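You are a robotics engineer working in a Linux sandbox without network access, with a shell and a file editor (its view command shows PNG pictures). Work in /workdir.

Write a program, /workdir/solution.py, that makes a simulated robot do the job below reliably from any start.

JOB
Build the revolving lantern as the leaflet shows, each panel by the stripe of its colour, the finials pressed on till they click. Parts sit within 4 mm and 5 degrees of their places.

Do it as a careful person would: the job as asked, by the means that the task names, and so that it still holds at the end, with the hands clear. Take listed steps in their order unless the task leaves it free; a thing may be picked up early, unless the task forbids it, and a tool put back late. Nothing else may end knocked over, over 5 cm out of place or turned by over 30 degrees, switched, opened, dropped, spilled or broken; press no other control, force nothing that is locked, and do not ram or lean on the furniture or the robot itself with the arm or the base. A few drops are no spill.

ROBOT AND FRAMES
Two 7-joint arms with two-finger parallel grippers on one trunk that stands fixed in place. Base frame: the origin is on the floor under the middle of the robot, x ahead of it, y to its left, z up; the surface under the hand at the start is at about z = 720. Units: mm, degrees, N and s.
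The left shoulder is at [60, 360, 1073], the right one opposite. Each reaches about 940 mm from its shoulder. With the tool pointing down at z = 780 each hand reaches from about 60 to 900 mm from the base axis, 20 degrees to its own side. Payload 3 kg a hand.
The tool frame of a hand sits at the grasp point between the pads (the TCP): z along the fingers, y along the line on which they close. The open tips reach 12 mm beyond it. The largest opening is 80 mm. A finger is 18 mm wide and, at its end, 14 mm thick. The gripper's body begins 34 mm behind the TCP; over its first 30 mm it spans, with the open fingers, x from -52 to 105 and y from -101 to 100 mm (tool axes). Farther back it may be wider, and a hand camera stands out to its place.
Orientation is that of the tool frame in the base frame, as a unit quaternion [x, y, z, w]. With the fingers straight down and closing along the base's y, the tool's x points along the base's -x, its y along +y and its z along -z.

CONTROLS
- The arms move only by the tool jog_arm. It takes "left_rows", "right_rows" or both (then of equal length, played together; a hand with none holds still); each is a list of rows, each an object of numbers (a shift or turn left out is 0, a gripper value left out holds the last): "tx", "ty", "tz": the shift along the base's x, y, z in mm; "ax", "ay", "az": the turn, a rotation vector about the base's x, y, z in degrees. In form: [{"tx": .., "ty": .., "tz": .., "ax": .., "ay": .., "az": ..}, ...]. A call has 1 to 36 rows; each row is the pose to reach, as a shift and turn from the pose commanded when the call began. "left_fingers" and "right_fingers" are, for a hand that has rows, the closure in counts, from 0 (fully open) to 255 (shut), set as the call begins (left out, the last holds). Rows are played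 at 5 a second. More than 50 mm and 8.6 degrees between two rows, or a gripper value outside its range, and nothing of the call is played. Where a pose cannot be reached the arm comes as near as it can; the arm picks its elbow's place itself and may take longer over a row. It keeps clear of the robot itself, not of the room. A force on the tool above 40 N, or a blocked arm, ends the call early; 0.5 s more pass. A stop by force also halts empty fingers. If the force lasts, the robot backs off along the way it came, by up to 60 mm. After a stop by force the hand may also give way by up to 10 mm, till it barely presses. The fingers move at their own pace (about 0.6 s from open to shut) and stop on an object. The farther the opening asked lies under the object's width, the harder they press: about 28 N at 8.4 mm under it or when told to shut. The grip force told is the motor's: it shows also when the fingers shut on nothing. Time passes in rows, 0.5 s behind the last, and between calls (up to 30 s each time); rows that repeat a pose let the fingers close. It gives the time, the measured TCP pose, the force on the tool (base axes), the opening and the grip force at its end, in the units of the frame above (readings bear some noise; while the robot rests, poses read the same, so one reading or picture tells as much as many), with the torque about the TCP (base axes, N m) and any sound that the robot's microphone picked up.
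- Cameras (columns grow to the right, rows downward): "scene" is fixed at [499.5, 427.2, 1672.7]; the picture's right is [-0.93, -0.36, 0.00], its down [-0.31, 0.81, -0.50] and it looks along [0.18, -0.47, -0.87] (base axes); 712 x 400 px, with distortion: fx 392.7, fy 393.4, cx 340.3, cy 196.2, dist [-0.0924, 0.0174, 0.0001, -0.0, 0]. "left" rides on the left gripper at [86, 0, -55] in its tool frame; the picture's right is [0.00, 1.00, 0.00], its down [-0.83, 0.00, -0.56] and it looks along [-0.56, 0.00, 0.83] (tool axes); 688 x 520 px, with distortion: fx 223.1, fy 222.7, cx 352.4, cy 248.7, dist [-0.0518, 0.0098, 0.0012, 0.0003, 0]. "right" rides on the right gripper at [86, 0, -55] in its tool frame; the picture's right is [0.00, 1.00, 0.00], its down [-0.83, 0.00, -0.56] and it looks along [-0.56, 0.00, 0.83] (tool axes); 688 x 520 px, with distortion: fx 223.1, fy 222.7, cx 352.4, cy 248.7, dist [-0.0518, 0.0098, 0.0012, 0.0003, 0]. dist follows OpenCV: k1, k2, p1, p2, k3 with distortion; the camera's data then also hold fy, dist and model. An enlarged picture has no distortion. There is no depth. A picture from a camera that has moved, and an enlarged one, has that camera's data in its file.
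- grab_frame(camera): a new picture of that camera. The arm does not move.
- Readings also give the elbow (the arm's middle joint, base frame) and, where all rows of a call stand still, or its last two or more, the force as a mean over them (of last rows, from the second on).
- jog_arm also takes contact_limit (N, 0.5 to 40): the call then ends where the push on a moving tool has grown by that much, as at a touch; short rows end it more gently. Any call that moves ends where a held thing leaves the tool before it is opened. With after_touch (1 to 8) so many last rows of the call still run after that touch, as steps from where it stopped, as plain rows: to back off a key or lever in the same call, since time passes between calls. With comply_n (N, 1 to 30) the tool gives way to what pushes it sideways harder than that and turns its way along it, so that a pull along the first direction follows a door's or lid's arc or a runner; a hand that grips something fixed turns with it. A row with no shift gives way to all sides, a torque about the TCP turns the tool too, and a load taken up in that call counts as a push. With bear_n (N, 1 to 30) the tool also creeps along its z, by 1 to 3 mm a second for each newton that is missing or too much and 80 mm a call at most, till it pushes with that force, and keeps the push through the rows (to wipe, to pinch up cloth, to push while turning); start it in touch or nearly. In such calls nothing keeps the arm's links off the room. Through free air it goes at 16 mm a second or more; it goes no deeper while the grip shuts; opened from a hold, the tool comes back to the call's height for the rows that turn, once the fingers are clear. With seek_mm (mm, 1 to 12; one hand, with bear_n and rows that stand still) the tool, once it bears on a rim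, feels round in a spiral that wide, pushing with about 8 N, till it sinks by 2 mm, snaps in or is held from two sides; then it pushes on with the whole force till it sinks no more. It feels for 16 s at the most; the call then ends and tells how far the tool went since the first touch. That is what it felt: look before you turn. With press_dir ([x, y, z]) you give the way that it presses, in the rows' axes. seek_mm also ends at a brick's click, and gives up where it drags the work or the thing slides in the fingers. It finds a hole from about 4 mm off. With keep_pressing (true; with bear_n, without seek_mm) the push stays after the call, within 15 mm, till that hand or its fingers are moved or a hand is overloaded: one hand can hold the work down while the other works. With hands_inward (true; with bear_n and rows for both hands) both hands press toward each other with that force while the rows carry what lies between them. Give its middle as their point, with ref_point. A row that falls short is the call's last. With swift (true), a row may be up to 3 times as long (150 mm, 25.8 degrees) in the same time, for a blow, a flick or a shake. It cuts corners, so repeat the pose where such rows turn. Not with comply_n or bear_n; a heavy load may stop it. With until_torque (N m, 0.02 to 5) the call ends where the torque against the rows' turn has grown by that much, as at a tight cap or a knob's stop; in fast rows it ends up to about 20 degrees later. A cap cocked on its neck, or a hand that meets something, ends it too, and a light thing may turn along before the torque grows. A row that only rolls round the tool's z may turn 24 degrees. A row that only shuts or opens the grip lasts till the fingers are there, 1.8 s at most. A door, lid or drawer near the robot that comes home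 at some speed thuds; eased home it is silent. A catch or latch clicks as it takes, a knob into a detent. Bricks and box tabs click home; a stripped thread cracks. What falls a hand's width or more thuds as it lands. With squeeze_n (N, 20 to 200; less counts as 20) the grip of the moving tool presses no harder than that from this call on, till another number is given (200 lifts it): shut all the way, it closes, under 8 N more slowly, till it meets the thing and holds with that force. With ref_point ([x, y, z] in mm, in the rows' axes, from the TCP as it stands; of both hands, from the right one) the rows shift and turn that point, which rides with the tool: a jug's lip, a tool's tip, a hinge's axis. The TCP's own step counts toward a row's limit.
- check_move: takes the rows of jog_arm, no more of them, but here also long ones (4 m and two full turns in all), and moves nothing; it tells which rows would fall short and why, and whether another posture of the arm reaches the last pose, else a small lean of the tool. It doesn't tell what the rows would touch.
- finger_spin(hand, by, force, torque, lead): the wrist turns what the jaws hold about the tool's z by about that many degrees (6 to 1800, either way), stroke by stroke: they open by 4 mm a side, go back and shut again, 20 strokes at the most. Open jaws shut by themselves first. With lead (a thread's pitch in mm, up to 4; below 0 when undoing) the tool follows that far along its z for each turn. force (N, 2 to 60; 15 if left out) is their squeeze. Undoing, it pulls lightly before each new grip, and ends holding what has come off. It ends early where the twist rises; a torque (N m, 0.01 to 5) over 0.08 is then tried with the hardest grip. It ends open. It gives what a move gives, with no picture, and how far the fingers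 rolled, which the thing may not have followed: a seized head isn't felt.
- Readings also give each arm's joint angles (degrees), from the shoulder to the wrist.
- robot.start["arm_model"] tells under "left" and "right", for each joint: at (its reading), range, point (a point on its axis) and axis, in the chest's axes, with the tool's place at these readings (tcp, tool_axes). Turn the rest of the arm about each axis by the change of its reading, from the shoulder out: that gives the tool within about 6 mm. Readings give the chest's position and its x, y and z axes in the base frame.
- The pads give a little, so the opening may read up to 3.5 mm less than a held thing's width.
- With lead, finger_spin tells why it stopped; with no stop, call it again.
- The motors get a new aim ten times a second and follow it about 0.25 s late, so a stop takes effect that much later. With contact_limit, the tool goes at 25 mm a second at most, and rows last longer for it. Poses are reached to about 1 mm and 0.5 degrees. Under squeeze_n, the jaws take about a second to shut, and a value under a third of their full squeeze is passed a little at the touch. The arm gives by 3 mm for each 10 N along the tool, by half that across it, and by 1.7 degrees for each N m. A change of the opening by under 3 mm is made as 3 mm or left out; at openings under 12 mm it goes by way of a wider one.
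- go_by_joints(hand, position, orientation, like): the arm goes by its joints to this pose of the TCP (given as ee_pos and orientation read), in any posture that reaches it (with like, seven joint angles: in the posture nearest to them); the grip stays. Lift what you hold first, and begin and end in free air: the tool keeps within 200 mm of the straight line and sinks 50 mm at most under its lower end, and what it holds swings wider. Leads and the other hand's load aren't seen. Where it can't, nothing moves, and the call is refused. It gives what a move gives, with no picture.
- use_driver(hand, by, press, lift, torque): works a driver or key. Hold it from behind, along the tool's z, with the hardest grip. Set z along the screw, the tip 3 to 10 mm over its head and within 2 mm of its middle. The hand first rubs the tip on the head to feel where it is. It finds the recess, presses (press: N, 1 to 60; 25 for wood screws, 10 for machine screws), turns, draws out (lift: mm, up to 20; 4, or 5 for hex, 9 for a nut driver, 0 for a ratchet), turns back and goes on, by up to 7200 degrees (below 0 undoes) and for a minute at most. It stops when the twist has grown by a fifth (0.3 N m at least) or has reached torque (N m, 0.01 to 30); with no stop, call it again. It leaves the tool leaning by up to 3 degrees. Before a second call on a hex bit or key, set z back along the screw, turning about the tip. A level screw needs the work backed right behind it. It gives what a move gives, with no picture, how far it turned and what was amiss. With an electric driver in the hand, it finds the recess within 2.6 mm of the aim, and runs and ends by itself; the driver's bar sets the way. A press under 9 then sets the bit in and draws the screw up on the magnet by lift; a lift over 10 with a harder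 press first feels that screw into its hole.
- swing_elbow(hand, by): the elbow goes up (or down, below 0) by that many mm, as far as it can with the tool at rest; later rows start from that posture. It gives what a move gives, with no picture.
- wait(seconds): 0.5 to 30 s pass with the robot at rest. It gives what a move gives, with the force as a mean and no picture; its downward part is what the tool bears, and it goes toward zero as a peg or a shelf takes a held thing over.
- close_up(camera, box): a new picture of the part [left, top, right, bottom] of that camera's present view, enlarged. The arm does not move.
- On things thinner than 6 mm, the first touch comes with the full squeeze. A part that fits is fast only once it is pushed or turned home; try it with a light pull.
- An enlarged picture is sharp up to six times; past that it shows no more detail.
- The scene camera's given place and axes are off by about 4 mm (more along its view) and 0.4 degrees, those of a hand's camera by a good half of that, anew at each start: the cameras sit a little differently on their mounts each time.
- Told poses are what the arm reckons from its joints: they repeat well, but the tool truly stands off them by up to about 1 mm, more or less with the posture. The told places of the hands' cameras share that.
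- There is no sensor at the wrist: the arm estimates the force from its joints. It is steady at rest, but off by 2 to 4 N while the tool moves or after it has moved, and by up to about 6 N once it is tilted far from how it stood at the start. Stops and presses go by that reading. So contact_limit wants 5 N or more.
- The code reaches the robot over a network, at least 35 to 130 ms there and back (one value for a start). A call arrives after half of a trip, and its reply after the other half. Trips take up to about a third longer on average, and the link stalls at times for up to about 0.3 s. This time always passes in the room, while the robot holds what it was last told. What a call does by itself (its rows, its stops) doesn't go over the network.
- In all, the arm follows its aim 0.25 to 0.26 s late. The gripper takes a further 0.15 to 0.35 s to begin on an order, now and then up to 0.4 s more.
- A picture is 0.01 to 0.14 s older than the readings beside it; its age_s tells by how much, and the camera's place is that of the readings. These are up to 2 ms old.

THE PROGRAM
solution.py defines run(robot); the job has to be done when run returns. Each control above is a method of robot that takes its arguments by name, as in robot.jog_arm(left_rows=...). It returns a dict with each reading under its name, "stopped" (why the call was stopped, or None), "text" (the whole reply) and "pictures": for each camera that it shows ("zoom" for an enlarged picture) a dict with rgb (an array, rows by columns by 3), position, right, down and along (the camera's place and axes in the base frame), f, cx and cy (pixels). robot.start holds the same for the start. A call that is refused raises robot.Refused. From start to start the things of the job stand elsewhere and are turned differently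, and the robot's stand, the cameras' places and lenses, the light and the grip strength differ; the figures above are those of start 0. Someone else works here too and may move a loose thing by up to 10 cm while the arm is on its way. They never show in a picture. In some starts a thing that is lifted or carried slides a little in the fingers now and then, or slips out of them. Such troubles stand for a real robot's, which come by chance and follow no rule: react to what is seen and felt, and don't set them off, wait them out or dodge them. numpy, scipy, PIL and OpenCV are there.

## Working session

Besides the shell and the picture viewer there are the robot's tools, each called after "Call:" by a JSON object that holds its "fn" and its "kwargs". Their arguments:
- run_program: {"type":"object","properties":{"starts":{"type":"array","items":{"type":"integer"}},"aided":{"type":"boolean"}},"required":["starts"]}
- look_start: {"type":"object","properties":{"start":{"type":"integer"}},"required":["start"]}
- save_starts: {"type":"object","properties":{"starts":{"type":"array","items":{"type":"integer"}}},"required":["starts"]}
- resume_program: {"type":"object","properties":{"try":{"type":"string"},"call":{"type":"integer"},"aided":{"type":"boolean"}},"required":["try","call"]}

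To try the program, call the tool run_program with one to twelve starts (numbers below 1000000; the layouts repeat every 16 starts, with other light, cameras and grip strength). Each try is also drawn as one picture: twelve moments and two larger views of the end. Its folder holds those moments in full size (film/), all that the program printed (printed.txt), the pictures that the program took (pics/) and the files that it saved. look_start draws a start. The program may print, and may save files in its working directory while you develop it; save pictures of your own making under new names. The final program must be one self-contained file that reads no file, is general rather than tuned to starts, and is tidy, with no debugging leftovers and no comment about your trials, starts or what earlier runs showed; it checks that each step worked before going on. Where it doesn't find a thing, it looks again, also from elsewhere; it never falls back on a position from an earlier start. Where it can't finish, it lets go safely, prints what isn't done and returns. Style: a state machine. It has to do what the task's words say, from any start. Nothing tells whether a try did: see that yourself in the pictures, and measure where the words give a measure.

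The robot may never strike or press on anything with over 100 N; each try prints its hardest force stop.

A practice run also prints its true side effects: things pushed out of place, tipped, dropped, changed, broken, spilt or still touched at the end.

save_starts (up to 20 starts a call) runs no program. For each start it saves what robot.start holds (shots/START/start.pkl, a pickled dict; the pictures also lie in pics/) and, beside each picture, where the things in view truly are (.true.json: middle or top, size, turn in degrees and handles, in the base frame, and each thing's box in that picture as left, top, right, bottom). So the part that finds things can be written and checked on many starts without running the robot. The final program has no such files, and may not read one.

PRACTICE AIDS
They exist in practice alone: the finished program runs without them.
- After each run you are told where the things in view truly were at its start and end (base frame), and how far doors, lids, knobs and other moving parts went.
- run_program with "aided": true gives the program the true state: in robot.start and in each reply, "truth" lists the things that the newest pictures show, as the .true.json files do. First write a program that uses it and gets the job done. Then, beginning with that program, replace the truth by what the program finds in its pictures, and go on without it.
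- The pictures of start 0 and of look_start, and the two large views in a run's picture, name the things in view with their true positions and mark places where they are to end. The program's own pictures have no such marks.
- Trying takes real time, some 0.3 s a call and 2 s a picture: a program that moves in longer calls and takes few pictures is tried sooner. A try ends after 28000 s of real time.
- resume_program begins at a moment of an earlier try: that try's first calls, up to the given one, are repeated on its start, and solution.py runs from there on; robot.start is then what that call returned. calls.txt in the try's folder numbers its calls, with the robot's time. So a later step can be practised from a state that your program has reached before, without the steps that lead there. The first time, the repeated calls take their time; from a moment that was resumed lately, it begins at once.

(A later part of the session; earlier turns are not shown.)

```bash
cd /workdir; grep -v "around\|lined\|lower left" runs/036_start76/log.txt | cut -c1-200; echo; grep -v "around\|lined\|lower left" runs/037_start74/log.txt | cut -c1-200 | head -130
```

```text
#320 task red panel [ -42.2 -362.8   59. ] tilt 2 right c4.7 to [58.3  0.7 28.6] tilt 0 z [-0.3  3.4 -9.4] [ 0.   3.4 -9.4] t=0 real=0 cpu=1
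#323 confirm quality 0.77 moved [ 0.1 -0.1  0.2]
#325 grip width 2.40
#328 PRINT Trouble: DROP 1 at [  53. -113.  247.].
#328 recover
#339 find red panel [ 57.9   0.4 253.7] tilt 0 quality 0.00
#339 find red panel [  84.  -107.8   47.4] tilt 0 score 0.78 quality 0.14
#339 find red panel [  80.3 -134.1   59.6] tilt 0 score 0.60 quality 0.09
#339 find red panel [ 70.8 -88.7  47.6] tilt 25 score 0.56 quality 0.18
#339 find red panel [  84.6 -150.2    1.7] tilt 90 score 0.55 quality 0.82
#339 found red panel [  84.6 -150.2    1.7] tilt 90 q 0.82
#348 task red panel [  22.4 -225.3   59.1] tilt 1 right c5.9 to [58.3  0.7 28.6] tilt 0 z [-0.2 -1.8 -9.8] [ 0.   1.7 -9.8] t=606 real=64 cpu=10
#351 confirm quality 0.56 moved [0.8 0.8 0. ]
#353 grip width 2.40
   #356 jog_arm stopped=None heard=thud
#356 PRINT Trouble: DROP 2 at [  51. -135.  248.].
#356 recover
#367 find red panel [ 58.1 -93.7 246.5] tilt 12 quality 0.00
#367 find red panel [  -4.6 -109.9   29.3] tilt 60 score 0.79 quality 0.17
#367 find red panel [   3.  -109.3   22.2] tilt 74 score 0.76 quality 0.86
#367 found red panel [   3.  -109.3   22.2] tilt 74 q 0.86
#376 task yellow panel [ -43.2 -225.6   58.3] tilt 2 right c1.6 to [ 0.3 58.6 28.4] tilt 0 z [ -0.3  -0.  -10. ] [  0.  -0. -10.] t=655 real=130 cpu=24
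#379 elbow by 23.41 left 3.95
#380 confirm quality 0.69 moved [1.5 0.6 0.1]
#382 grip width 2.40
#388 gauge q 0.67 fq 0.75 own [-0.7  0.2 -0.1  0.1  0.3 -0.1] whole [ 0.1 -0.7 -0.7  0.1] slid 0.00
#392 gauge q 0.70 fq 0.74 own [-0.  -0.1  0.2 -0.1 -0.1 -0. ] whole [ 0.   0.  -0.4  0. ] slid 0.00
#398 gauge q 0.70 fq 0.74 own [-0.1  0.2 -0.1  0.   0.1  0. ] whole [ 0.1  0.1  0.  -0. ] slid 0.00
#398 enter depth 4.97 F [ 0.4 -0.4  0.4]
#404 gauge q 0.71 fq 0.75 own [0.7 0.7 1.  0.5 0.2 0.4] whole [ 0.3  0.2  0.1 -0.1] slid -0.00
#404 inspect off 1.37 turned 0.65 at [ 0.5 59.2 29. ]
#404 task red panel [   3.  -109.3   22.2] tilt 74 right c24.0 to [58.8  0.2 77.7] tilt 0 z [ 5.3  3.5 -7.7] [-0.   9.8 -1.7] t=709 real=205 cpu=40
#407 confirm quality 0.76 moved [0.9 0.2 0.4]
#410 grip width 2.40
#416 gauge q 0.68 fq 0.56 own [-4.3 -0.1  1.8  0.1  0.1  0.2] whole [ 3.1  1.6 -0.5  1. ] slid -13.47
#416 PRINT Trouble: the lantern isn't where it was.
#416 recover
#421 elbow by 20.42 left 5.35
#428 gauge q 0.75 fq 0.67 own [-1.  -0.2  3.4 -0.1  6.5  0.4] whole [2.4 1.6 0.5 0.1] slid -8.32
#432 gauge q 0.78 fq 0.70 own [ 0.4  0.2 -0.9 -0.3 -0.  -0.3] whole [ 0.2 -0.6  0.2 -0. ] slid 0.00
#438 gauge q 0.76 fq 0.74 own [-0.2  0.1 -0.   0.1 -0.  -0.2] whole [ 0.2 -0.  -0.  -0.1] slid 0.00
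#438 enter depth 4.40 F [0.1 1.3 1.1]
#444 gauge q 0.57 fq 0.73 own [-0.9 -0.3  0.  -0.2 -0.4  0.1] whole [ 0.3 -0.2  0.5  0.1] slid -73.13
#444 inspect off 0.68 turned 0.44 at [57.9 -0.7 28.1]
#455 find red panel [  84.4 -149.9    1.4] tilt 90 quality 0.89
#455 found red panel [  84.4 -149.9    1.4] tilt 90 q 0.89
#463 task yellow panel [  22.7 -362.6   58.2] tilt 2 right c1.3 to [  9.8 -56.4  28.6] tilt 0 z [ -0.3  -0.  -10. ] [  0.  -0. -10.] t=824 real=393 cpu=52
#466 elbow by 54.11 left 5.30
#467 confirm quality 0.67 moved [ 0.5  0.5 -0. ]
#469 grip width 2.40
   #472 jog_arm stopped=None heard=thud
#472 PRINT Trouble: DROP 3 at [  26. -120.  215.].
#472 recover
#483 find yellow panel [ 10.3 -56.  253.4] tilt 0 quality 0.00
#483 find yellow panel [ 21.3 -76.8  57.6] tilt 13 score 0.78 quality 0.72
#483 found yellow panel [ 21.3 -76.8  57.6] tilt 13 q 0.72
#492 task yellow panel [ 21.3 -76.8  57.6] tilt 13 right c6.5 to [  9.8 -56.4  28.6] tilt 0 z [  0.  -0. -10.] [  0.  -0. -10.] t=873 real=457 cpu=61
#495 elbow by 49.98 left 5.86
#496 confirm quality 0.67 moved [-0.5  0.1  0.2]
#499 grip width 2.40
#505 gauge q 0.67 fq 0.71 own [-0.   0.3  0.6 -0.1  0.4 -0.1] whole [-1.8  0.1 -0.3  0.1] slid 0.00
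#509 gauge q 0.70 fq 0.74 own [-0.3 -0.3  0.1  0.1 -0.1 -0. ] whole [ 0.2 -0.3 -0.1 -0.1] slid 0.00
#515 gauge q 0.72 fq 0.72 own [ 0.2  0.3 -0.   0.   0.  -0. ] whole [-0.1  0.2  0.   0. ] slid 0.00
#515 enter depth 4.91 F [-0.2  0.   0.7]
#521 gauge q 0.57 fq 0.75 own [ 0.3  1.  -2.7  0.9  0.1  0.2] whole [ 0.1  0.  -0.1 -0.1] slid 0.05
#521 inspect off 2.93 turned 0.96 at [  0.3 -56.   25.3]
#531 find red panel [  87.9 -172.2    1.2] tilt 90 quality 0.88
#531 found red panel [  87.9 -172.2    1.2] tilt 90 q 0.88
#531 unblock
#531 PRINT Trouble: no red panel can be brought to its place.
#531 recover
#540 find red panel [  88.2 -172.8    1.8] tilt 90 quality 0.87
#540 found red panel [  88.2 -172.8    1.8] tilt 90 q 0.87
#540 unblock
#540 PRINT Trouble: no red panel can be brought to its place.
#540 recover
#549 find red panel [  88.3 -172.9    1.6] tilt 90 quality 0.87
#549 found red panel [  88.3 -172.9    1.6] tilt 90 q 0.87
#549 unblock
#549 PRINT Trouble: no red panel can be brought to its place.
#549 recover
#558 find red panel [  88.2 -172.8    1.6] tilt 90 quality 0.87
#558 found red panel [  88.2 -172.8    1.6] tilt 90 q 0.87
#558 unblock
#558 PRINT Trouble: no red panel can be brought to its place.
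#558 finish
#559 PRINT Not in place: red panel.
end t=980 real=613 cpu=80

#293 task red panel [ -42.7 -362.5   59.2] tilt 2 right c4.5 to [58.  -0.3 28.6] tilt 0 z [-0.3  5.  -8.7] [ 0.1  5.  -8.6] t=0 real=0 cpu=1
#296 confirm quality 0.37 moved [-2.8  0.   0.2]
#298 grip width 2.40
   #301 jog_arm stopped=None heard=thud
#301 PRINT Trouble: DROP 1 at [  50. -112.  246.].
#301 recover
#312 find red panel [ 56.8  -0.  253.2] tilt 1 quality 0.00
#312 find red panel [ 59.3 -62.3  84.8] tilt 19 score 0.59 quality 0.14
#312 find red panel [ 53.6 -63.4  87.2] tilt 1 score 0.57 quality 0.16
#312 find red panel [ 58.1 -75.3  93.7] tilt 90 score 0.57 quality 0.24
#312 find red panel [ 24.8 -57.2  87.3] tilt 0 score 0.56 quality 0.15
#312 find red panel [ 35.4 -46.8  72.5] tilt 29 score 0.49 quality 0.09
#312 find red panel [ 44.3 -20.   47.8] tilt 0 score 0.47 quality 0.00
#321 find red panel [ 56.8  -0.  253.2] tilt 1 quality 0.00
#321 find red panel [ 35.3 -57.5  86.3] tilt 11 score 0.64 quality 0.75
#321 found red panel [ 35.3 -57.5  86.3] tilt 11 q 0.75
#331 task red panel [ 35.3 -57.5  86.3] tilt 11 right c23.3 to [-58.   -0.3  47.9] tilt 0 z [-2.2  3.3 -9.2] [ 0.1  3.5 -9.4] t=558 real=111 cpu=18
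#333 confirm quality 0.57 moved [ 0.5 -1.1  0.2]
#335 grip width 2.20
#342 gauge q 0.77 fq 0.57 own [ 0.5 -1.5  0.3  0.1 -0.3 -0.2] whole [-1.1  1.1  0.2  0.2] slid 0.00
#346 gauge q 0.80 fq 0.56 own [-0.3  0.4 -0.7  0.  -0.  -0. ] whole [-1.2 -0.  -0.   0.4] slid 0.00
#352 gauge q 0.77 fq 0.47 own [ 0.4 -0.2  0.6 -0.3  0.9  0.2] whole [ 2.4 -3.8  0.4 -0.4] slid 0.00
#352 PRINT Trouble: the lantern isn't where it was.
#352 recover
#365 gauge q 0.82 fq 0.76 own [-0.5 -0.1 -0.3 -0.   1.2  0.1] whole [ 1.   0.  -0.7 -0.6] slid 0.00
#369 gauge q 0.83 fq 0.76 own [-0.1  0.1  0.4 -0.1 -0.1  0.1] whole [ 0.3  0.3 -0.3 -0.1] slid 0.00
#375 gauge q 0.82 fq 0.75 own [ 0.3 -0.2 -0.3  0.  -0.   0.1] whole [ 0.4 -0.2  0.2 -0.1] slid 0.00
#375 enter depth 5.62 F [ 0.4 -1.5  0.4]
#381 gauge q 0.86 fq 0.75 own [ 0.3 -0.5  0.2  0.2  0.4 -0.6] whole [-0.4  0.6  0.2  0. ] slid -32.72
#381 inspect off 0.41 turned 0.76 at [-58.2  -0.3  28.2]
#391 task red panel [  22.5 -225.5   58.8] tilt 2 right c5.2 to [ 71.1 -25.7  28.5] tilt 0 z [-0.3 -1.8 -9.8] [ 0.4  1.7 -9.8] t=657 real=314 cpu=25
#394 confirm quality 0.44 moved [-2.7  0.1  0.1]
#396 grip width 2.40
   #399 jog_arm stopped=None heard=thud
#399 PRINT Trouble: DROP 2 at [  37. -155.  259.].
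#399 recover
#410 find red panel [  44.6 -118.5  255.6] tilt 10 quality 0.00
#410 find red panel [  26.3 -110.5   50.9] tilt 31 score 0.84 quality 0.82
#410 found red panel [  26.3 -110.5   50.9] tilt 31 q 0.82
#419 task yellow panel [ -42.9 -225.9   59. ] tilt 2 right c1.9 to [25.6 42.6 28.3] tilt 0 z [ -0.3  -0.9 -10. ] [  0.9  -0.2 -10. ] t=704 real=385 cpu=33
#422 elbow by 24.52 left 5.55
#423 confirm quality 0.55 moved [-1.   0.6 -0. ]
#425 grip width 2.20
#431 gauge q 0.78 fq 0.72 own [ 0.9  0.8  0.6 -0.1 -1.  -0.2] whole [-0.6 -0.2 -0.5  0. ] slid 0.00
#435 gauge q 0.78 fq 0.74 own [-0.1 -0.5  0.6  0.  -0.1  0.1] whole [-0.1 -0.4 -0.3 -0.1] slid 0.00
#441 gauge q 0.76 fq 0.75 own [-0.3 -0.1  0.1  0.1  0.   0. ] whole [-0.  -0.1 -0.2 -0. ] slid 0.00
#441 enter depth 4.30 F [ 0.9 -0.6 -0.5]
#447 gauge q 0.71 fq 0.77 own [1.  0.7 0.5 0.5 0.1 0.5] whole [-0.2  0.2  0.4  0.1] slid -0.04
#447 inspect off 1.35 turned 0.74 at [ 0.7 59.4 28.5]
#447 task yellow panel [  22.4 -362.6   59.2] tilt 2 right c1.5 to [  1.9 -71.9  27.6] tilt 0 z [ -0.3  -0.  -10. ] [  0.1  -0.  -10. ] t=752 real=488 cpu=37
#450 confirm quality 0.63 moved [0.1 4.  0. ]
#450 task yellow panel [  22.5 -358.7   59.3] tilt 5 right c1.4 to [  1.9 -71.9  27.6] tilt 0 z [ -0.4  -0.7 -10. ] [  0.1  -0.  -10. ] t=762 real=501 cpu=38
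#452 confirm quality 0.64 moved [-0.1  1.8  0.4]
#452 task yellow panel [  22.4 -356.9   59.6] tilt 7 right c1.4 to [  1.9 -71.9  27.6] tilt 0 z [-0.4 -1.1 -9.9] [  0.1  -0.  -10. ] t=764 real=506 cpu=40
#454 confirm quality 0.64 moved [0.1 1.9 0. ]
#454 task yellow panel [  22.5 -355.    59.7] tilt 9 right c1.4 to [  1.9 -71.9  27.6] tilt 0 z [-0.3 -1.6 -9.9] [  0.1  -0.  -10. ] t=767 real=511 cpu=40
#456 confirm quality 0.65 moved [-0.3  0.3 -0.2]
#458 grip width 2.40
#464 gauge q 0.77 fq 0.72 own [-12.4   0.   -2.2   0.    7.2   0.1] whole [ 0.1 -0.1 -0.2  0.1] slid -2.78
#464 PRINT Trouble: the yellow panel has turned in the fingers.
#464 recover
#471 gauge q 0.77 fq 0.67 own [-0.6  0.   0.1 -0.2  0.3 -0.1] whole [ 0.4  0.1  0.  -0. ] slid 0.00
#475 gauge q 0.80 fq 0.68 own [-0.4 -0.4  0.3  0.2 -0.   0.1] whole [ 0.2 -0.6 -0.3  0. ] slid 0.00
   #479 jog_arm stopped=stopped in row 5 (right hand): the force on the tool changed by as muc heard=None
#481 gauge q 0.78 fq 0.69 own [ 0.6  0.3 -0.1  0.  -0.1  0. ] whole [-0.1  0.4 -0.1  0.1] slid 0.00
#481 enter depth -1.67 F [0.6 0.2 0.3]
#484 gauge q 0.80 fq 0.69 own [-0.8 -0.2  0.2 -0.   0.  -0.1] whole [ 0.5 -0.4 -0.  -0.1] slid 0.00
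#487 gauge q 0.79 fq 0.67 own [ 0.6  0.  -0.3  0.   0.   0. ] whole [-0.3 -0.  -0.1 -0.1] slid 0.00
   #491 jog_arm stopped=stopped in row 6 (right hand): the force on the tool changed by as muc heard=None
#493 gauge q 0.78 fq 0.69 own [-0.6  0.1  0.5  0.2 -0.1 -0. ] whole [ 0.4 -0.   0.1  0.1] slid 0.00
#493 enter depth -1.49 F [ 0.9 -0.5  2.1]
#496 gauge q 0.80 fq 0.69 own [ 0.2 -0.1 -0.4 -0.1 -0.  -0.1] whole [0.  0.1 0.1 0.1] slid 0.00
#499 gauge q 0.78 fq 0.65 own [ 0.2  0.1 -0.1 -0.1  0.1  0.1] whole [-0.2  0.1  0.2  0.3] slid 0.00
   #503 jog_arm stopped=stopped in row 7 (right hand): the force on the tool changed by as muc heard=None
#505 gauge q 0.77 fq 0.68 own [-0.1 -0.2 -0.1  0.1 -0.   0. ] whole [ 0.   0.2  0.3 -0.2] slid 0.00
#505 enter depth -1.45 F [0.9 0.1 0.5]
#508 gauge q 0.78 fq 0.69 own [ 0.3  0.3 -0.  -0.2 -0.   0. ] whole [-0.3 -0.5 -0.4 -0.3] slid 0.00
#511 gauge q 0.78 fq 0.67 own [-0.2 -0.3  0.1  0.   0.1 -0. ] whole [ 0.1 -0.2 -0.  -0.1] slid 0.00
#517 gauge q 0.79 fq 0.70 own [ 0.2  0.2 -0.2  0.4 -0.8  0.1] whole [-0.1  0.7  0.3  0.3] slid 0.00
#517 enter depth -1.51 F [ 0.1 -0.1  7.9]
#520 gauge q 0.79 fq 0.69 own [-0.6  0.  -0.1 -0.3 -0.2  0. ] whole [ 0.5  0.3 -0.   0.1] slid 0.00
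#524 gauge q 0.77 fq 0.73 own [-0.1 -0.1  0.1 -0.2  0.  -0.1] whole [-0.  -0.5 -0.1 -0.2] slid 0.00
   #529 jog_arm stopped=stopped in row 6 (right hand): the force on the tool changed by as muc heard=None
#531 gauge q 0.77 fq 0.72 own [0.1 0.1 0.5 0.2 0.  0.1] whole [-0.1  0.7 -0.1  0.2] slid 0.00
#531 enter depth -0.77 F [0.4 0.4 0.3]
#532 PRINT Trouble: a yellow panel doesn't go into its seat.
#532 recover
#539 gauge q 0.77 fq 0.70 own [-0.  -0.1 -0.4 -0.3 -0.1 -0.1] whole [-0.  -0.5  0.1 -0.1] slid 0.00
#543 gauge q 0.77 fq 0.72 own [ 0.3  0.   0.1 -0.1  0.1  0. ] whole [-0.1  0.2 -0.1 -0. ] slid 0.00
#549 gauge q 0.77 fq 0.70 own [-0.5  0.2 -0.4  0.1  0.  -0. ] whole [-0.   0.2  0.4 -0.2] slid 0.00
#549 enter depth 4.94 F [ 0.4  0.  -0.8]
   #550 jog_arm stopped=stopped in row 20 (right hand): the force on the tool changed by as mu heard=None
#553 gauge q 0.64 fq 0.73 own [-0.1 -0.3  2.3  1.1  0.4 -0.1] whole [-0.1  0.   0.7  0.1] slid 0.00
   #555 jog_arm stopped=stopped in row 5 (right hand): the force on the tool changed by as muc heard=None
#558 gauge q 0.63 fq 0.71 own [ 0.7  0.   0.5  0.5 -0.3 -0.1] whole [0.4 0.4 0.1 0.4] slid 0.00
   #560 jog_arm stopped=stopped in row 5 (right hand): the force on the tool changed by as muc heard=None
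#563 gauge q 0.60 fq 0.72 own [ 0.1  0.1  0.4 -0.  -0.1 -0. ] whole [0.9 0.6 0.1 0.4] slid 0.00
#568 gauge q 0.64 fq 0.64 own [-0.6  0.  -0.8 -1.7 -4.3  0.6] whole [-0.3  0.3  0.1 -0.2] slid 0.00
#568 inspect off 42.27 turned 5.51 at [  6.2 -57.1  70.4]
#571 gauge q 0.64 fq 0.49 own [-0.4 -1.2  0.1 -0.7 -0.5  2.9] whole [ 2.1  2.1  0.8 -0.1] slid -2.04
#571 PRINT Trouble: the lantern isn't where it was.
#571 recover
#577 elbow by 84.43 left 5.50
#589 find yellow panel [  1.9 -70.8 121.3] tilt 11 quality 0.20
#589 find yellow panel [ 17.7 -76.   77.4] tilt 27 score 0.77 quality 0.29
#589 find yellow panel [  1.6 -94.7  81.3] tilt 18 score 0.68 quality 0.17
#589 find yellow panel [  61.7 -109.3   33.5] tilt 20 score 0.66 quality 0.18
#589 find yellow panel [  10.2 -109.3   55.9] tilt 32 score 0.66 quality 0.11
#589 find yellow panel [  20.1 -128.4   83.9] tilt 28 score 0.66 quality 0.18
#589 find yellow panel [  -8.6 -110.5   57.4] tilt 44 score 0.64 quality 0.13
#600 find yellow panel [  2.6 -74.1 125.5] tilt 6 quality 0.21
#600 find yellow panel [  50.9 -146.7   28.6] tilt 59 score 0.67 quality 0.12
#600 find yellow panel [  54.7 -123.    58.1] tilt 20 score 0.66 quality 0.13
#600 find yellow panel [  94.7 -133.5   47.8] tilt 1 score 0.64 quality 0.19
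#600 find yellow panel [  64.  -109.3   61.3] tilt 23 score 0.61 quality 0.36
#600 find yellow panel [  36.6 -136.2   31.4] tilt 70 score 0.60 quality 0.16
#600 find yellow panel [  80.  -132.6   43.7] tilt 18 score 0.59 quality 0.19
#600 find yellow panel [ -1.3 -77.1 123.4] tilt 7 quality 0.21
#600 find yellow panel [  54.7 -131.3   48.6] tilt 27 score 0.75 quality 0.15
#600 find yellow panel [  80.3 -136.5   44.5] tilt 27 score 0.70 quality 0.12
#600 find yellow panel [  54.1 -151.1   38.6] tilt 32 score 0.67 quality 0.20
#600 find yellow panel [  36.6 -144.6   45.5] tilt 24 score 0.65 quality 0.14
#600 find yellow panel [  56.2 -120.3   77.4] tilt 18 score 0.59 quality 0.19
#600 find yellow panel [  41.6 -128.3   53.5] tilt 31 score 0.57 quality 0.15
#610 find yellow panel [ 18.9 -88.6 101.8] tilt 90 quality 0.34
#610 find yellow panel [  47.5 -136.3   27.8] tilt 96 score 0.66 quality 0.63
#610 found yellow panel [  47.5 -136.3   27.8] tilt 96 q 0.63
#629 find red panel [  25.9 -113.3   52.1] tilt 29 quality 0.14
#629 find red panel [-71.2 -18.   46.4] tilt 14 score 0.63 quality 0.00
#629 find red panel [-78.7 -35.5  88.2] tilt 0 score 0.63 quality 0.00
```

View /workdir/runs/037_start74/film.png

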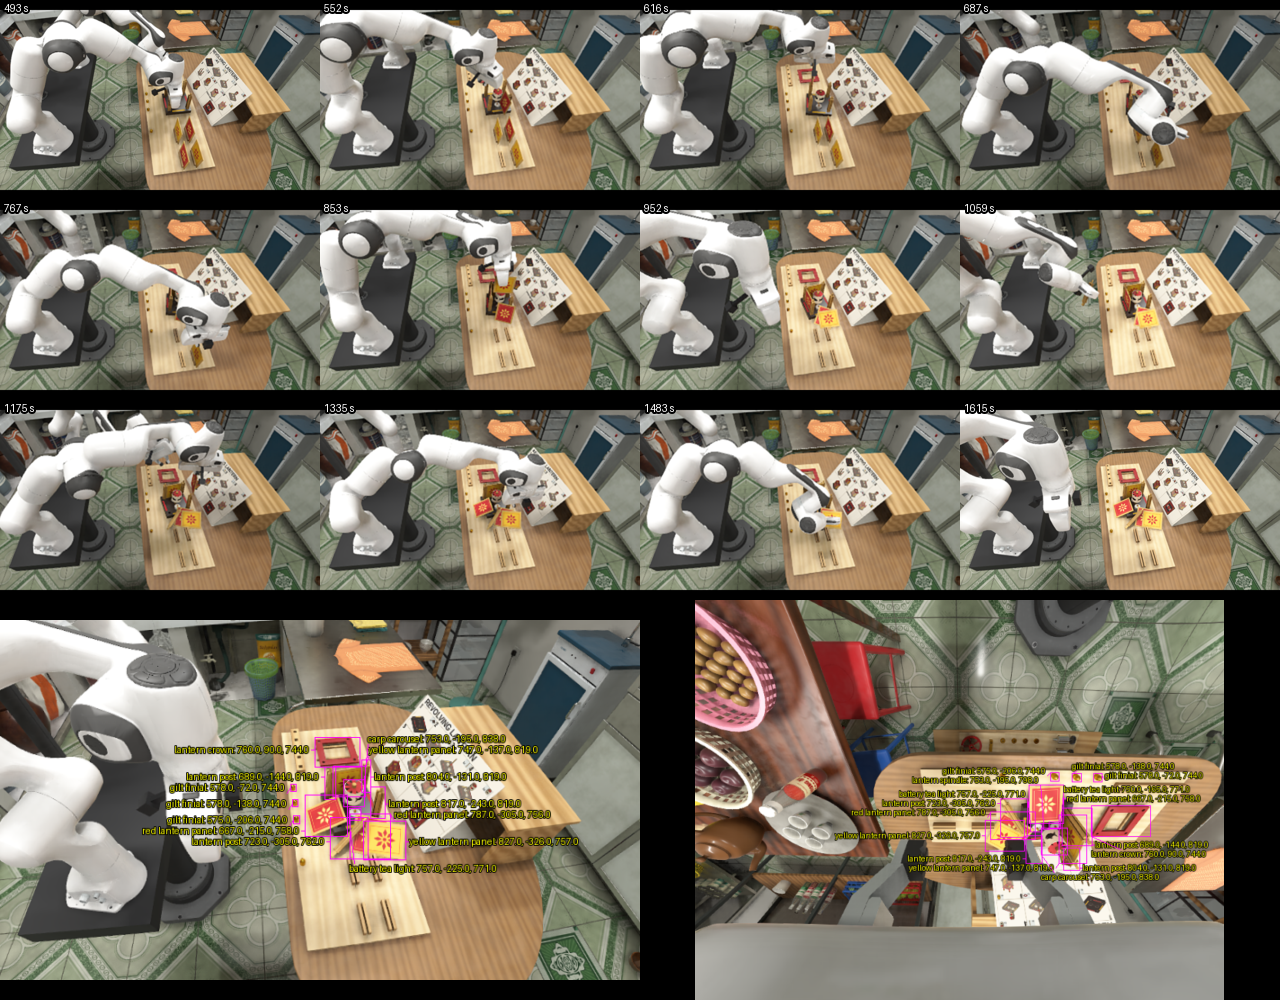

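```bash
cd /workdir && cat src/f_scene.py
```

```text
# ----------------------------------------------------------------------------------------------
# Finding the things on the table.
# ----------------------------------------------------------------------------------------------
BOARD_TOP = TABLE_TOP + BOARD_THICKNESS
WORK_AREA = (450, -750), (1100, 600)
TABLE_SPAN = 230, 580                       # from the middle of the board
RESTING = (5, 5, 0.5, 0.5, 0.5, 10)         # how far off a first guess of a pose may be
TIPPED = (5, 5, 5, 15, 15, 15)
GOOD_FIT, SURE_FIT = 0.42, 0.58
EDGE_ON_FIT = 0.25
POLISH_TRIES = 50
PANELS = (RED_PANEL, YELLOW_PANEL)
KIT = {RED_PANEL: 2, YELLOW_PANEL: 2, CROWN: 1, CAROUSEL: 1, POST: 4, SPINDLE: 1, TEA_LIGHT: 2,
       FINIAL: 4}
STANDS = {RED_PANEL: RAILS, YELLOW_PANEL: RAILS, POST: RACK, SPINDLE: RACK, CROWN: BATTENS}
KIT_ROOM = box((-210, 110), (-480, 440), (0, 165))      # around the base


def is_racked(thing):
    return STANDS.get(thing.kind) is RACK and tilt_of(thing.pose) < 10


def regauged(thing):
    """Turns a round thing about its axis so that its y lies level."""
    if thing.kind.is_round and 3 < tilt_of(thing.pose) < 177:
        level = thing.pose[:3, :3].T @ np.cross(UP, thing.pose[:3, 2])
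        thing.pose = thing.pose @ flat_pose(0, 0, 0, heading(level) - 90)


class Scene(Cell):
    """The cell, and the means to learn what stands where in it."""

    def __init__(self, robot):
        super().__init__(robot)
        self.base = self.board = None

    def every(self, kind):
        return [thing for thing in self.things if thing.kind is kind]

    def best_views(self, thing, views, count=4):
        """The sharpest views of a thing, each from another place."""
        skin, solids, rated = thing.skin()[::1 + len(thing.kind.skin) // 40], self.solids(thing), []
        for view in views:
            sharpness = view.focus / view.project(thing.middle())[1]
            seen = view.shows(skin, solids).mean()
            if seen > 0.25:
                rated.append((seen ** 2 * sharpness, view))
        chosen = []
        for _, view in sorted(rated, key=lambda pair: -pair[0]):
            if all(distance(view.told, other.told) > 5 for other in chosen):
                chosen.append(view)
        return chosen[:count]

    def measure(self, thing, views, spread, reaches=(8.0,), judges=None):
        """Fits a thing to views from where it is believed to be, and gives the fit's quality."""
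        fit = Fit(views, [thing], self.solids(thing))
        freedom = fit.free([thing], spread, pose(thing.middle()))
        for reach in reaches:
            fit.search(freedom, reach)
        if len(views) > 1:
            fit.free_views(views, 0.4, 0.03)
        fit.refine()
        regauged(thing)
        return fit.quality(thing, judges)

    def guesses(self, kind, frame, fallen):
        """The poses worth trying for a kind around a rough one, with their spreads and handicaps."""
        middle, upright = apply(frame, kind.middle), tilt_of(frame) < 1
        if kind is POST and upright:
            frame = flat_pose(*frame[:3, 3], yaw_of(self.board.pose))
        yield (frame, RESTING, 0.0) if upright else (frame, TIPPED, 0.03)
        if kind is CROWN and upright:
            for height in (BOARD_TOP, BOARD_TOP + 8):
                yield pose(np.r_[frame[:2, 3], height], frame[:3, :3]), RESTING, 0.0
        if kind is POST and upright:
            for yaw in (22.5, 45, 67.5):
                yield frame @ flat_pose(0, 0, 0, yaw), RESTING, 0.06
        if kind is FINIAL or (kind in (TEA_LIGHT, CAROUSEL) and fallen):
            floor = round(Thing(kind, frame).skin()[:, 2].min())
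            for rest in kind.rests:
                for yaw in range(0, 360, 45 if tilt_of(rest) > 1 else 360):
                    yield flat_pose(*middle[:2], floor, yaw) @ rest, (3, 3, 0.7, 2, 2, 20), 0.0
        if kind in (TEA_LIGHT, CAROUSEL) and self.board:
            local = apply(inverse(self.board.pose), middle)
            beyond = np.abs(local[:2]) - self.board.kind.solids[0].half[:2]
            for axis in np.flatnonzero(np.abs(beyond) < kind.radius):
                outward = self.board.pose[:3, axis] * np.sign(local[axis])
                for tilt in (15, 30, 45):
                    rotation = turn(tilt * np.cross(UP, outward))
                    centre = np.r_[middle[:2], BOARD_TOP - 5 + kind.middle[2]]
                    yield pose(centre - rotation @ kind.middle, rotation), TIPPED, 0.04

    def identify(self, kind, frame, views, fallen=False):
        """The best fit of a kind near a rough pose: the thing and the fit's quality."""
        views = self.best_views(Thing(kind, frame), views)
        best = Thing(kind, frame), 0.0
        for start, spread, handicap in self.guesses(kind, frame, fallen) if len(views) > fallen else ():
            thing = Thing(kind, start)
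            reach = 8.0 + kind.radius / 20
            quality = self.measure(thing, views, spread, (reach, reach / 2)) - handicap
            if quality > best[1]:
                best = thing, quality
        best[0].views = views
        return self.polish(*best) if fallen and best[1] > GOOD_FIT / 2 else best

    def oddness(self, thing):
        """A handicap for a pose that cuts into things, floats, lies off the table or is hardly seen."""
        firm = [solid for other in self.things if other.kind.edges is not None for solid in other.solids()]
        beyond = np.abs(apply(inverse(self.board.pose), thing.middle())[:2]) - TABLE_SPAN
        faults = [-least_gap(thing.skin(), [TABLE] + firm) - 2, least_gap(thing.skin(), self.solids()) - 4, *beyond]
        return 0.03 * np.maximum(faults, 0).sum() + (len(self.best_views(thing, thing.views)) < 2)

    def polish(self, thing, quality):
        """Starts a fit anew from poses all around the best so far that isn't odd."""
        kind, random = thing.kind, np.random.default_rng(0)
        quality, idle = quality - self.oddness(thing), 0
        while idle < POLISH_TRIES * (1 if quality > GOOD_FIT / 2 else 0.2):
            spin = turn(random.normal(size=3) * (5, 5, 25 if kind is POST else 5) * max(1, 40 / kind.radius))
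            over = turn(np.array((180 * (kind in (POST, SPINDLE)), 90 * (kind in PANELS), 0)) * (idle % 3 == 2))
            shift = random.normal(size=3) * np.ptp(kind.skin, axis=0).clip(50) / 10
            other = Thing(kind, thing.pose @ pose(kind.middle + shift, spin @ over) @ pose(-kind.middle))
            other.views = thing.views
            value = self.measure(other, thing.views, TIPPED, (12.0, 6.0))
            value -= self.oddness(other) if value > quality else 0.0
            idle = 0 if value > quality + 0.01 else idle + 1
            if value > quality:
                thing.pose, quality = other.pose, value
        return thing, quality

    def sightings(self, kind, count, views, area, heights, fallen=False):
        """Things of a kind that may be in an area of the views and aren't known, with their qualities."""
        low = [BOARD, RACK, BATTENS, BASE] + [CROWN] * (RED not in kind.inner[:, 3])
        covered = [solid for thing in self.things if thing.kind not in low for solid in thing.solids()]
        covered += [stripe.moved(base.pose) for base in self.every(BASE) for stripe in STRIPES]
        rests = kind.rests if fallen or kind is FINIAL else kind.rests[:1]
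        for frame, _ in ColourMap(views, covered, *area).candidates(kind, rests, heights, count):
            if not self.is_known(Thing(kind, frame)):
                thing, quality = self.identify(kind, frame, views, fallen)
                self.note("find", thing, score=_, quality=quality)  #dev
                if not self.is_known(thing):
                    yield thing, quality

    def is_known(self, thing):
        """Whether a thing takes much the same room as a known one of its kind."""
        for other in self.every(thing.kind):
            gaps = np.min([solid.gap(thing.skin()) for solid in other.solids()], 0)
            if np.mean(gaps < 2) > 0.25 or np.linalg.norm(other.middle() - thing.middle()) < 14:
                return True
        return False

    def find(self, kind, count, views, area, heights):
        """Seeks things of a kind in an area of the views, notes them and gives them."""
        found = []
        for thing, quality in self.sightings(kind, 2 * count + 3, views, area, heights):
            if quality > GOOD_FIT:
                found.append(thing)
                self.things.append(thing)
                if len(found) == count:
                    break
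        return found

    def note(self, *what, **values):  #dev
        pass  #dev

    def calibrate(self, views):
        """Finds how each camera sits on its mount from views of the base, taken all round."""
        views = [view for view in views if view.shows(self.base.skin()[::9]).mean() > 0.8]
        fit = Fit(views, [self.base], self.solids(self.base))
        fit.free([self.base], (8, 8, 0.5, 0.02, 0.02, 3))
        mounts = {hand: fit.free([view for view in views if view.hand is hand], (1.5, 1.5, 3, 0.25, 0.25, 0.25))
                  for hand in self.hands}
        for view in views:
            leeway = fit.free([view], (7, 7, 3, 0.1, 0.1, 1.5), pose(self.base.middle()))
            for reach in (18.0, 6.0):
                fit.search(leeway, reach, views=[view])
            leeway.spread /= 1000
        fit.refine((3.5, 5.0, 3.5))
        fit.free_views(views, 0.35, 0.03)
        fit.refine()
        for hand, mount in mounts.items():
            hand.mount_error = hand.mount_error @ mount.motion()
        quality = fit.quality(self.base)
        for view in views:
            view.pose = view.told @ view.hand.mount_error
        return quality

    def balance(self, views):
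        """Takes the board's colour in each camera from the ground around the base."""
        ring = np.vstack([apply(self.base.pose, circle(60) * radius) for radius in (120, 135, 150)])
        for hand in self.hands:
            samples = [view.sample(view.project(ring)[0][None])[0, view.shows(ring, self.solids())]
                       for view in views if view.hand is hand]
            samples = np.vstack(samples + [BOARD_COLOUR])
            bright = samples[samples[:, 1] >= np.percentile(samples[:, 1], 35)]
            whole = bright[bright.max(1) < 250] if (bright.max(1) < 250).sum() > 20 else bright
            hand.board_colour = np.median(whole / whole[:, 1:2], 0) * np.median(bright[:, 1])

    def find_base(self):
        """Finds the base in a wide view, from where the hands are or from above the table."""
        table = np.array([(x, y, BOARD_TOP) for x in (500, 950) for y in (-350, 350)])
        places = [(hand, None) for hand in self.hands]
        places += [(hand, pose((500, hand.arm.side * y, 1100), tool_rotation(0, 10)))
                   for y in (120, 300) for hand in self.hands[::-1]]
        for hand, place in places:
            if place is not None:
                self.travel(hand, place)
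            found = self.find(BASE, 1, [self.picture(hand, table)], WORK_AREA, [BOARD_TOP])
            if found:
                found[0].pose = BASE.twin(found[0].pose, np.eye(4))
                return found[0]
        raise Trouble("the base is nowhere to be seen")

    def region(self, xs, ys, z):
        """The corners of a rectangle that lies as given from the base."""
        return self.base.pose[:3, 3] + [(x, y, z) for x in xs for y in ys]

    def tour(self, stops):
        """Views of some regions from each stop, which is a hand and what it is to face."""
        views = []
        for hand, regions, *wishes in stops:
            if self.face(hand, regions[0], *wishes, hidden_by=[]):
                views += [self.picture(hand, region, 20) for region in regions]
        return views

    def find_kit(self, views):
        """Seeks the parts that are still missing, and tells whether none is missing now."""
        middle = self.base.pose[:2, 3]
        area = middle + (-300, -560), middle + (220, 520)
        for kind, count in KIT.items():
            missing = count - len(self.every(kind))
            heights = {CROWN: [BOARD_TOP + 8], TEA_LIGHT: [BOARD_TOP, TABLE_TOP],
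                       CAROUSEL: [BOARD_TOP, TABLE_TOP]}.get(kind, [BOARD_TOP])
            for thing in self.find(kind, missing, views, area, heights) if missing else ():
                if kind in STANDS:
                    yaw = yaw_of((thing if kind in PANELS else self.board).pose)
                    self.things.append(Thing(STANDS[kind], flat_pose(*thing.pose[:2, 3], BOARD_TOP, yaw)))
        return all(len(self.every(kind)) == count for kind, count in KIT.items())

    def take_stock(self):
        """Looks over the table, calibrates the cameras and finds all the parts."""
        self.things, self.unexplored = [], [box((450, 1200), (-700, 700), (TABLE_TOP, 1000))]
        self.base = self.find_base()
        middle = self.base.pose[:3, 3]
        self.board = Thing(BOARD, pose(middle + (-41, 0, -BOARD_THICKNESS)))
        self.things = [self.base, self.board]
        leaflet = Thing(LEAFLET, pose(middle + (135, 20, -BOARD_THICKNESS)))
        self.unexplored = [KIT_ROOM.moved(pose(middle))] + leaflet.solids()
        base, centre = self.region((-80, 80), (-80, 80), 28), self.region((-230, 110), (-170, 170), 8)
        right, left = self.region((-240, 130), (-490, -90), 8), self.region((-230, 110), (90, 430), 50)
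        far = self.region((-40, 150), (-490, -90), 8)
        views = self.tour([
            (self.right, [right, base], 200, 55, 400, 0), (self.right, [base, centre], 180, 55, 290, 0),
            (self.right, [base, centre], -90, 55, 290, 90), (self.right, [far, right, base], 0, 80, 380, 180),
            (self.left, [left, base], 170, 50, 380, 0), (self.left, [base, centre], 135, 55, 290, 0),
            (self.left, [base, centre], 90, 55, 290, -90), (self.left, [left, base], 0, 80, 400, 180)])
        if self.calibrate(views) < GOOD_FIT:
            raise Trouble("the views of the base don't agree")
        self.balance(views)
        self.board.pose = pose(self.base.pose[:3, 3] + (-41, 0, -BOARD_THICKNESS))
        self.measure(self.board, views, (30, 30, 0.02, 0.02, 0.02, 2), (40, 15, 6))
        wide = [view for view in views if view.focus < 500]
        behind = middle[:2] + (60, -350), middle[:2] + (420, 350)
        if not self.find(LEAFLET, 1, wide, behind, [TABLE_TOP]):
            self.things.append(leaflet)
        del self.unexplored[1:]
        for y in (-290, -440, -150, 0, 200, None):
            if self.find_kit(views):
                self.unexplored = []
                return
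            if y is None:
                raise Trouble("not all the parts are to be seen")
            hand = self.right if middle[1] + y < 0 else self.left
            near, far = (self.region(xs, (y - 110, y + 110), 8) for xs in ((-240, 0), (-40, 170)))
            views += self.tour([(hand, [far, near], 0, 75, 270, 180),
                                (hand, [near, far], 90 * hand.arm.side, 55, 280)])

    def confirm(self, thing, hand):
        """Measures a thing anew in a picture from a hand near it; tells whether it is still there."""
        view, believed = self.picture(hand, thing.skin(), 22), thing.pose
        views = [view] + self.best_views(thing, thing.views, 3)
        fit = Fit(views, [thing], self.solids(thing))
        fit.free([thing], (1.5, 1.5, 0.7, 1.5, 1.5, 2), pose(thing.middle()))
        fit.free_views(views[1:], 1.0, 0.1)
        whole = fit.free(views[1:] + [thing], (1.2, 1.2, 0.5, 0.02, 0.02, 0.02), pose(thing.middle()))
        fit.search(whole, 4.0, views=[view])
        fit.refine()
        quality = fit.quality(thing, [view])
        self.note("confirm", thing, views=[view], quality=quality, moved=thing.middle() - apply(believed, thing.kind.middle))  #dev
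        if quality < GOOD_FIT:
            thing.pose = believed
        return quality >= (EDGE_ON_FIT if thing.kind in PANELS else GOOD_FIT)

    def spot(self, thing, views, span):
        """The best fit for a missing thing within a span of where it was, lying or standing."""
        centre = thing.middle()[:2]
        heights = [BOARD_TOP, TABLE_TOP] + [apply(other.pose, other.kind.top)[2] for other in self.things
                                            if other.kind in (BASE, CROWN)]
        heights += [BOARD_TOP + height for height in (RAILS.top[2], BASE_HEIGHT + BAR_LENGTH) if thing.kind in PANELS]
        best = self.identify(thing.kind, thing.pose, views, True)
        self.note("find", best[0], quality=best[1])  #dev
        others = self.sightings(thing.kind, 6, views, (centre - span, centre + span), heights, True)
        while best[1] < SURE_FIT and (other := next(others, None)):
            best = max(best, other, key=lambda sighting: sighting[1])
        return best

    def seek(self, thing):
        """Finds a thing again that may not be where it was believed to be, looking ever wider."""
        centre, views = np.r_[thing.middle()[:2], BOARD_TOP], []
        hands = sorted(self.hands, key=lambda hand: np.linalg.norm(hand.arm.shoulder - centre))
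        self.things.remove(thing)
        height = min(BASE_HEIGHT + thing.kind.top[2], thing.skin()[:, 2].max() - BOARD_TOP)
        self.unexplored = [cylinder(100 + thing.kind.radius, (0, max(height, thing.kind.top[2]))).moved(pose(centre))]
        try:
            for span, hand in ((130, hands[0]), (260, hands[0]), (260, hands[1]), (450, hands[0])):
                region = centre + [(x * span, y * span, 0) for x, y in CORNERS]
                core = centre + (region - centre) * 90 / span
                fresh = self.tour([(hand, [core, region], azimuth + span / 4, elevation, 190 + span / 2)
                                   for azimuth, elevation in ((150, 60), (40, 75), (-90, 65))])
                views += fresh
                for chosen in (views, fresh) if views != fresh else (views,):
                    found, quality = self.spot(thing, chosen, span)
                    if quality > GOOD_FIT + 0.05:
                        self.note("found", found, views=found.views, q=quality)  #dev
                        thing.pose, thing.views, thing.in_doubt = found.pose, found.views, False
                        return
        finally:
            self.things.append(thing)
            self.unexplored = []
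        raise Lost(f"a {thing.kind.name} is lost")
```

```bash
cd /workdir && python -c "
import cv2,numpy as np
a=[cv2.imread('runs/037_start74/ov/%s_confirm.jpg'%n) for n in (450,456)]
cv2.imwrite('/tmp/a.png',np.hstack(a))"; for r in runs/028_start*; do grep -A1 "task.*panel" $r/log.txt | grep -A0 confirm >/dev/null; awk '/task/{k=($3=="red"||$3=="yellow")} /confirm/&&k{print $4,$6,$7,$8,$9}' $r/log.txt | tr '\n' ';' ; echo; done
```

```text
0.53 [ 0.5 0.3 -0.5];0.45 [0.2 0.4 0. ];0.45 [ 1. 1.1 -0.7];0.61 [ 0.3 -1.1 0.8];0.53 [-0.6 -0.1 0.3] ;
0.45 [ 0.7 0.8 -0.4];0.46 [-1.6 0.5 -0. ];0.54 [ 0.8 0.2 -0.3];0.39 [ 0.6 1.5 -0.1];0.52 [0.4 0.9 0.2] ;
0.34 [-2.9 0.9 -0. ];0.52 [-1.2 -0.8 -0.6] ;0.55 [-0.3 1.4 -0.4] ;0.42 [-1.2 0.1 -0.9] ;
0.52 [ 1.4 -0. 0.4];0.78 [ 1.6 -0.5 0.2];0.52 [ 0.8 1.1 -0.9];0.38 [ 0.7 0.5 -0.9];
0.76 [ 0. -0.2 0.2];0.68 [ 1.7 1.1 -0.4];0.69 [ 0.9 -0. -0.2];0.60 [ 1. 0.6 -0.6];
0.69 [ 0.2 0.9 -0.2];0.77 [-0. 0.2 -0.5] ;0.45 [ 0.4 0. -0.1];0.76 [0.3 0.4 0.1] ;
0.54 [ 0.4 -1. -0.3];0.44 [ 0.5 0.2 -0.3];0.47 [ 1.1 -0. -0.3];0.48 [-0.1 -0.4 -0.2] ;
0.70 [ 0.2 -0.4 -0.2];0.50 [ 0.4 0.5 -0.7];0.45 [ 1. 0.6 -0.1];0.72 [-0.1 -0.1 0. ];
0.47 [ 1.9 1. -1.3];0.37 [ 0.4 -0.4 -1.;0.51 [-1.2 1.1 -0.5] ;0.28 [ 2.9 -0.7 -0.8];
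0.72 [ 0.7 -1. -0.6];0.78 [ 1.4 -1.7 0.1];0.58 [-0.6 2.2 -0.2] ;0.77 [ 1.4 -1.7 -0.7];
0.51 [0. 0.7 0.5] ;0.50 [0.7 1. 0.2] ;0.44 [0. 1. 0.3] ;0.56 [0.2 0.4 0.2] ;
0.53 [ 0.3 0.3 -0.5];0.50 [ 0. 0.1 -0.2];0.66 [0.1 0. 0.2] ;0.48 [-0.1 1. -0.3] ;0.79 [ 0.4 -0.3 0.3];0.43 [ 0. -0.2 -0.;
```

View /tmp/a.png

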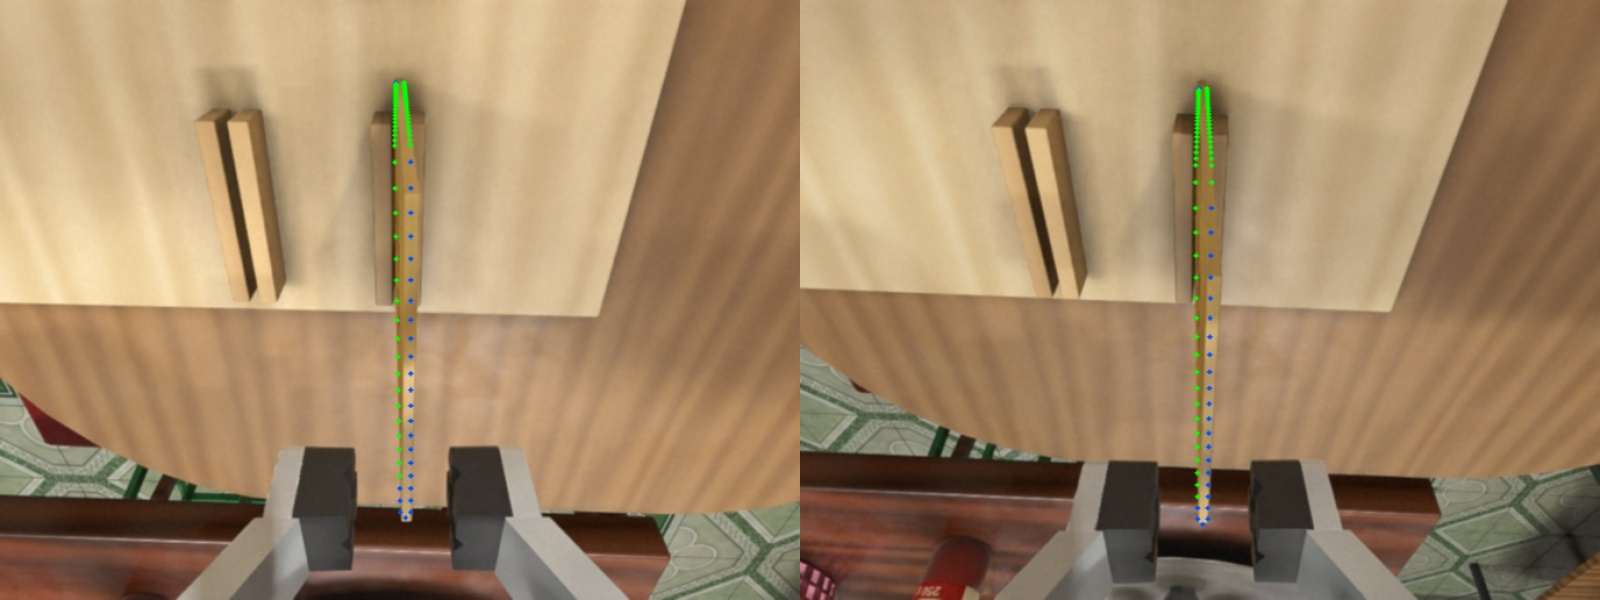

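```bash
cd /workdir && grep -n "def gaps_at" -A10 src/a_geometry.py; grep -n "def least_gap" -A14 src/a_geometry.py; grep -n "FALLEN\|is_lying_panel" src/*.py; sed -n 1,60p src/a_geometry.py | grep -n "^def " ; grep -n "^def \|^class " src/a_geometry.py
```

```text
191:def gaps_at(frames, points, solids):
192-    """The least distance between some points and the solids, with the points in each of the frames."""
193-    placed = (points @ frames[:, :3, :3].transpose(0, 2, 1) + frames[:, None, :3, 3]).reshape(-1, 3)
194-    return np.min([solid.gap(placed) for solid in solids], 0).reshape(len(frames), -1).min(1)
195-
196-
197-def hidden(eye, points, solids, grown=0.0):
198-    """Which of the points some solid hides from the eye."""
199-    result = np.zeros(len(points), bool)
200-    if not len(points):
201-        return result
179:def least_gap(points, solids, radii=0.0):
180-    """The least distance between the balls around the points and the solids."""
181-    low, high = points.min(0), points.max(0)
182-    margin, least = np.max(radii) + 40.0, 40.0
183-    for solid in solids:
184-        middle = solid.frame[:3, 3]
185-        extent = np.abs(solid.frame[:3, :3]) @ solid.half + margin
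186-        if (middle + extent > low).all() and (middle - extent < high).all():
187-            least = min(least, float((solid.gap(points) - radii).min()))
188-    return least
189-
190-
191-def gaps_at(frames, points, solids):
192-    """The least distance between some points and the solids, with the points in each of the frames."""
193-    placed = (points @ frames[:, :3, :3].transpose(0, 2, 1) + frames[:, None, :3, 3]).reshape(-1, 3)
src/g_plan.py:60:def is_lying_panel(thing):
src/g_plan.py:317:        leans, tightest = not is_lying_panel(panel), min(least_gap(skin, others), 1.0) - 1.5
src/g_plan.py:338:        if is_lying_panel(thing):
src/h_skills.py:9:FALLEN = 7.0               # the tilt from which a panel no longer stands by itself
src/h_skills.py:44:            other.in_doubt |= tilt_of(other.pose) > FALLEN and least_gap(other.skin(), thing.solids()) < 3
src/i_job.py:155:                 for panel in self.loose(seat.kind) if tilt_of(panel.pose) > FALLEN]
src/i_job.py:220:        fallen = [part for part in parts if part.kind in PANELS and tilt_of(part.pose) > FALLEN]
src/i_job.py:304:        feel, lift = (9.0, -1.8) if is_lying_panel(thing) else (4.0, 0.7)
17:def turn(vector):
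22:def turn_vector(matrix):
26:def pose(position=(0, 0, 0), rotation=None):
34:def flat_pose(x, y, z, yaw=0.0):
38:def inverse(frame):
42:def apply(frame, points):
46:def shifted(frame, by):
50:def between(start, end, share):
56:def distance(a, b):
60:def angle_between(a, b):
17:def turn(vector):
22:def turn_vector(matrix):
26:def pose(position=(0, 0, 0), rotation=None):
34:def flat_pose(x, y, z, yaw=0.0):
38:def inverse(frame):
42:def apply(frame, points):
46:def shifted(frame, by):
50:def between(start, end, share):
56:def distance(a, b):
60:def angle_between(a, b):
64:def angles_from(rotation, frames):
70:def unit(vector):
74:def heading(vector):
78:def yaw_of(frame):
82:def tilt_of(frame):
86:def wrapped(angle, period=360.0):
90:def aligning(a, b):
98:def tool_rotation(towards, lean, spin=0.0, roll=0.0):
106:def circle(count):
111:class Solid:
169:def box(x, y, z):
175:def cylinder(radius, z):
179:def least_gap(points, solids, radii=0.0):
191:def gaps_at(frames, points, solids):
197:def hidden(eye, points, solids, grown=0.0):
```

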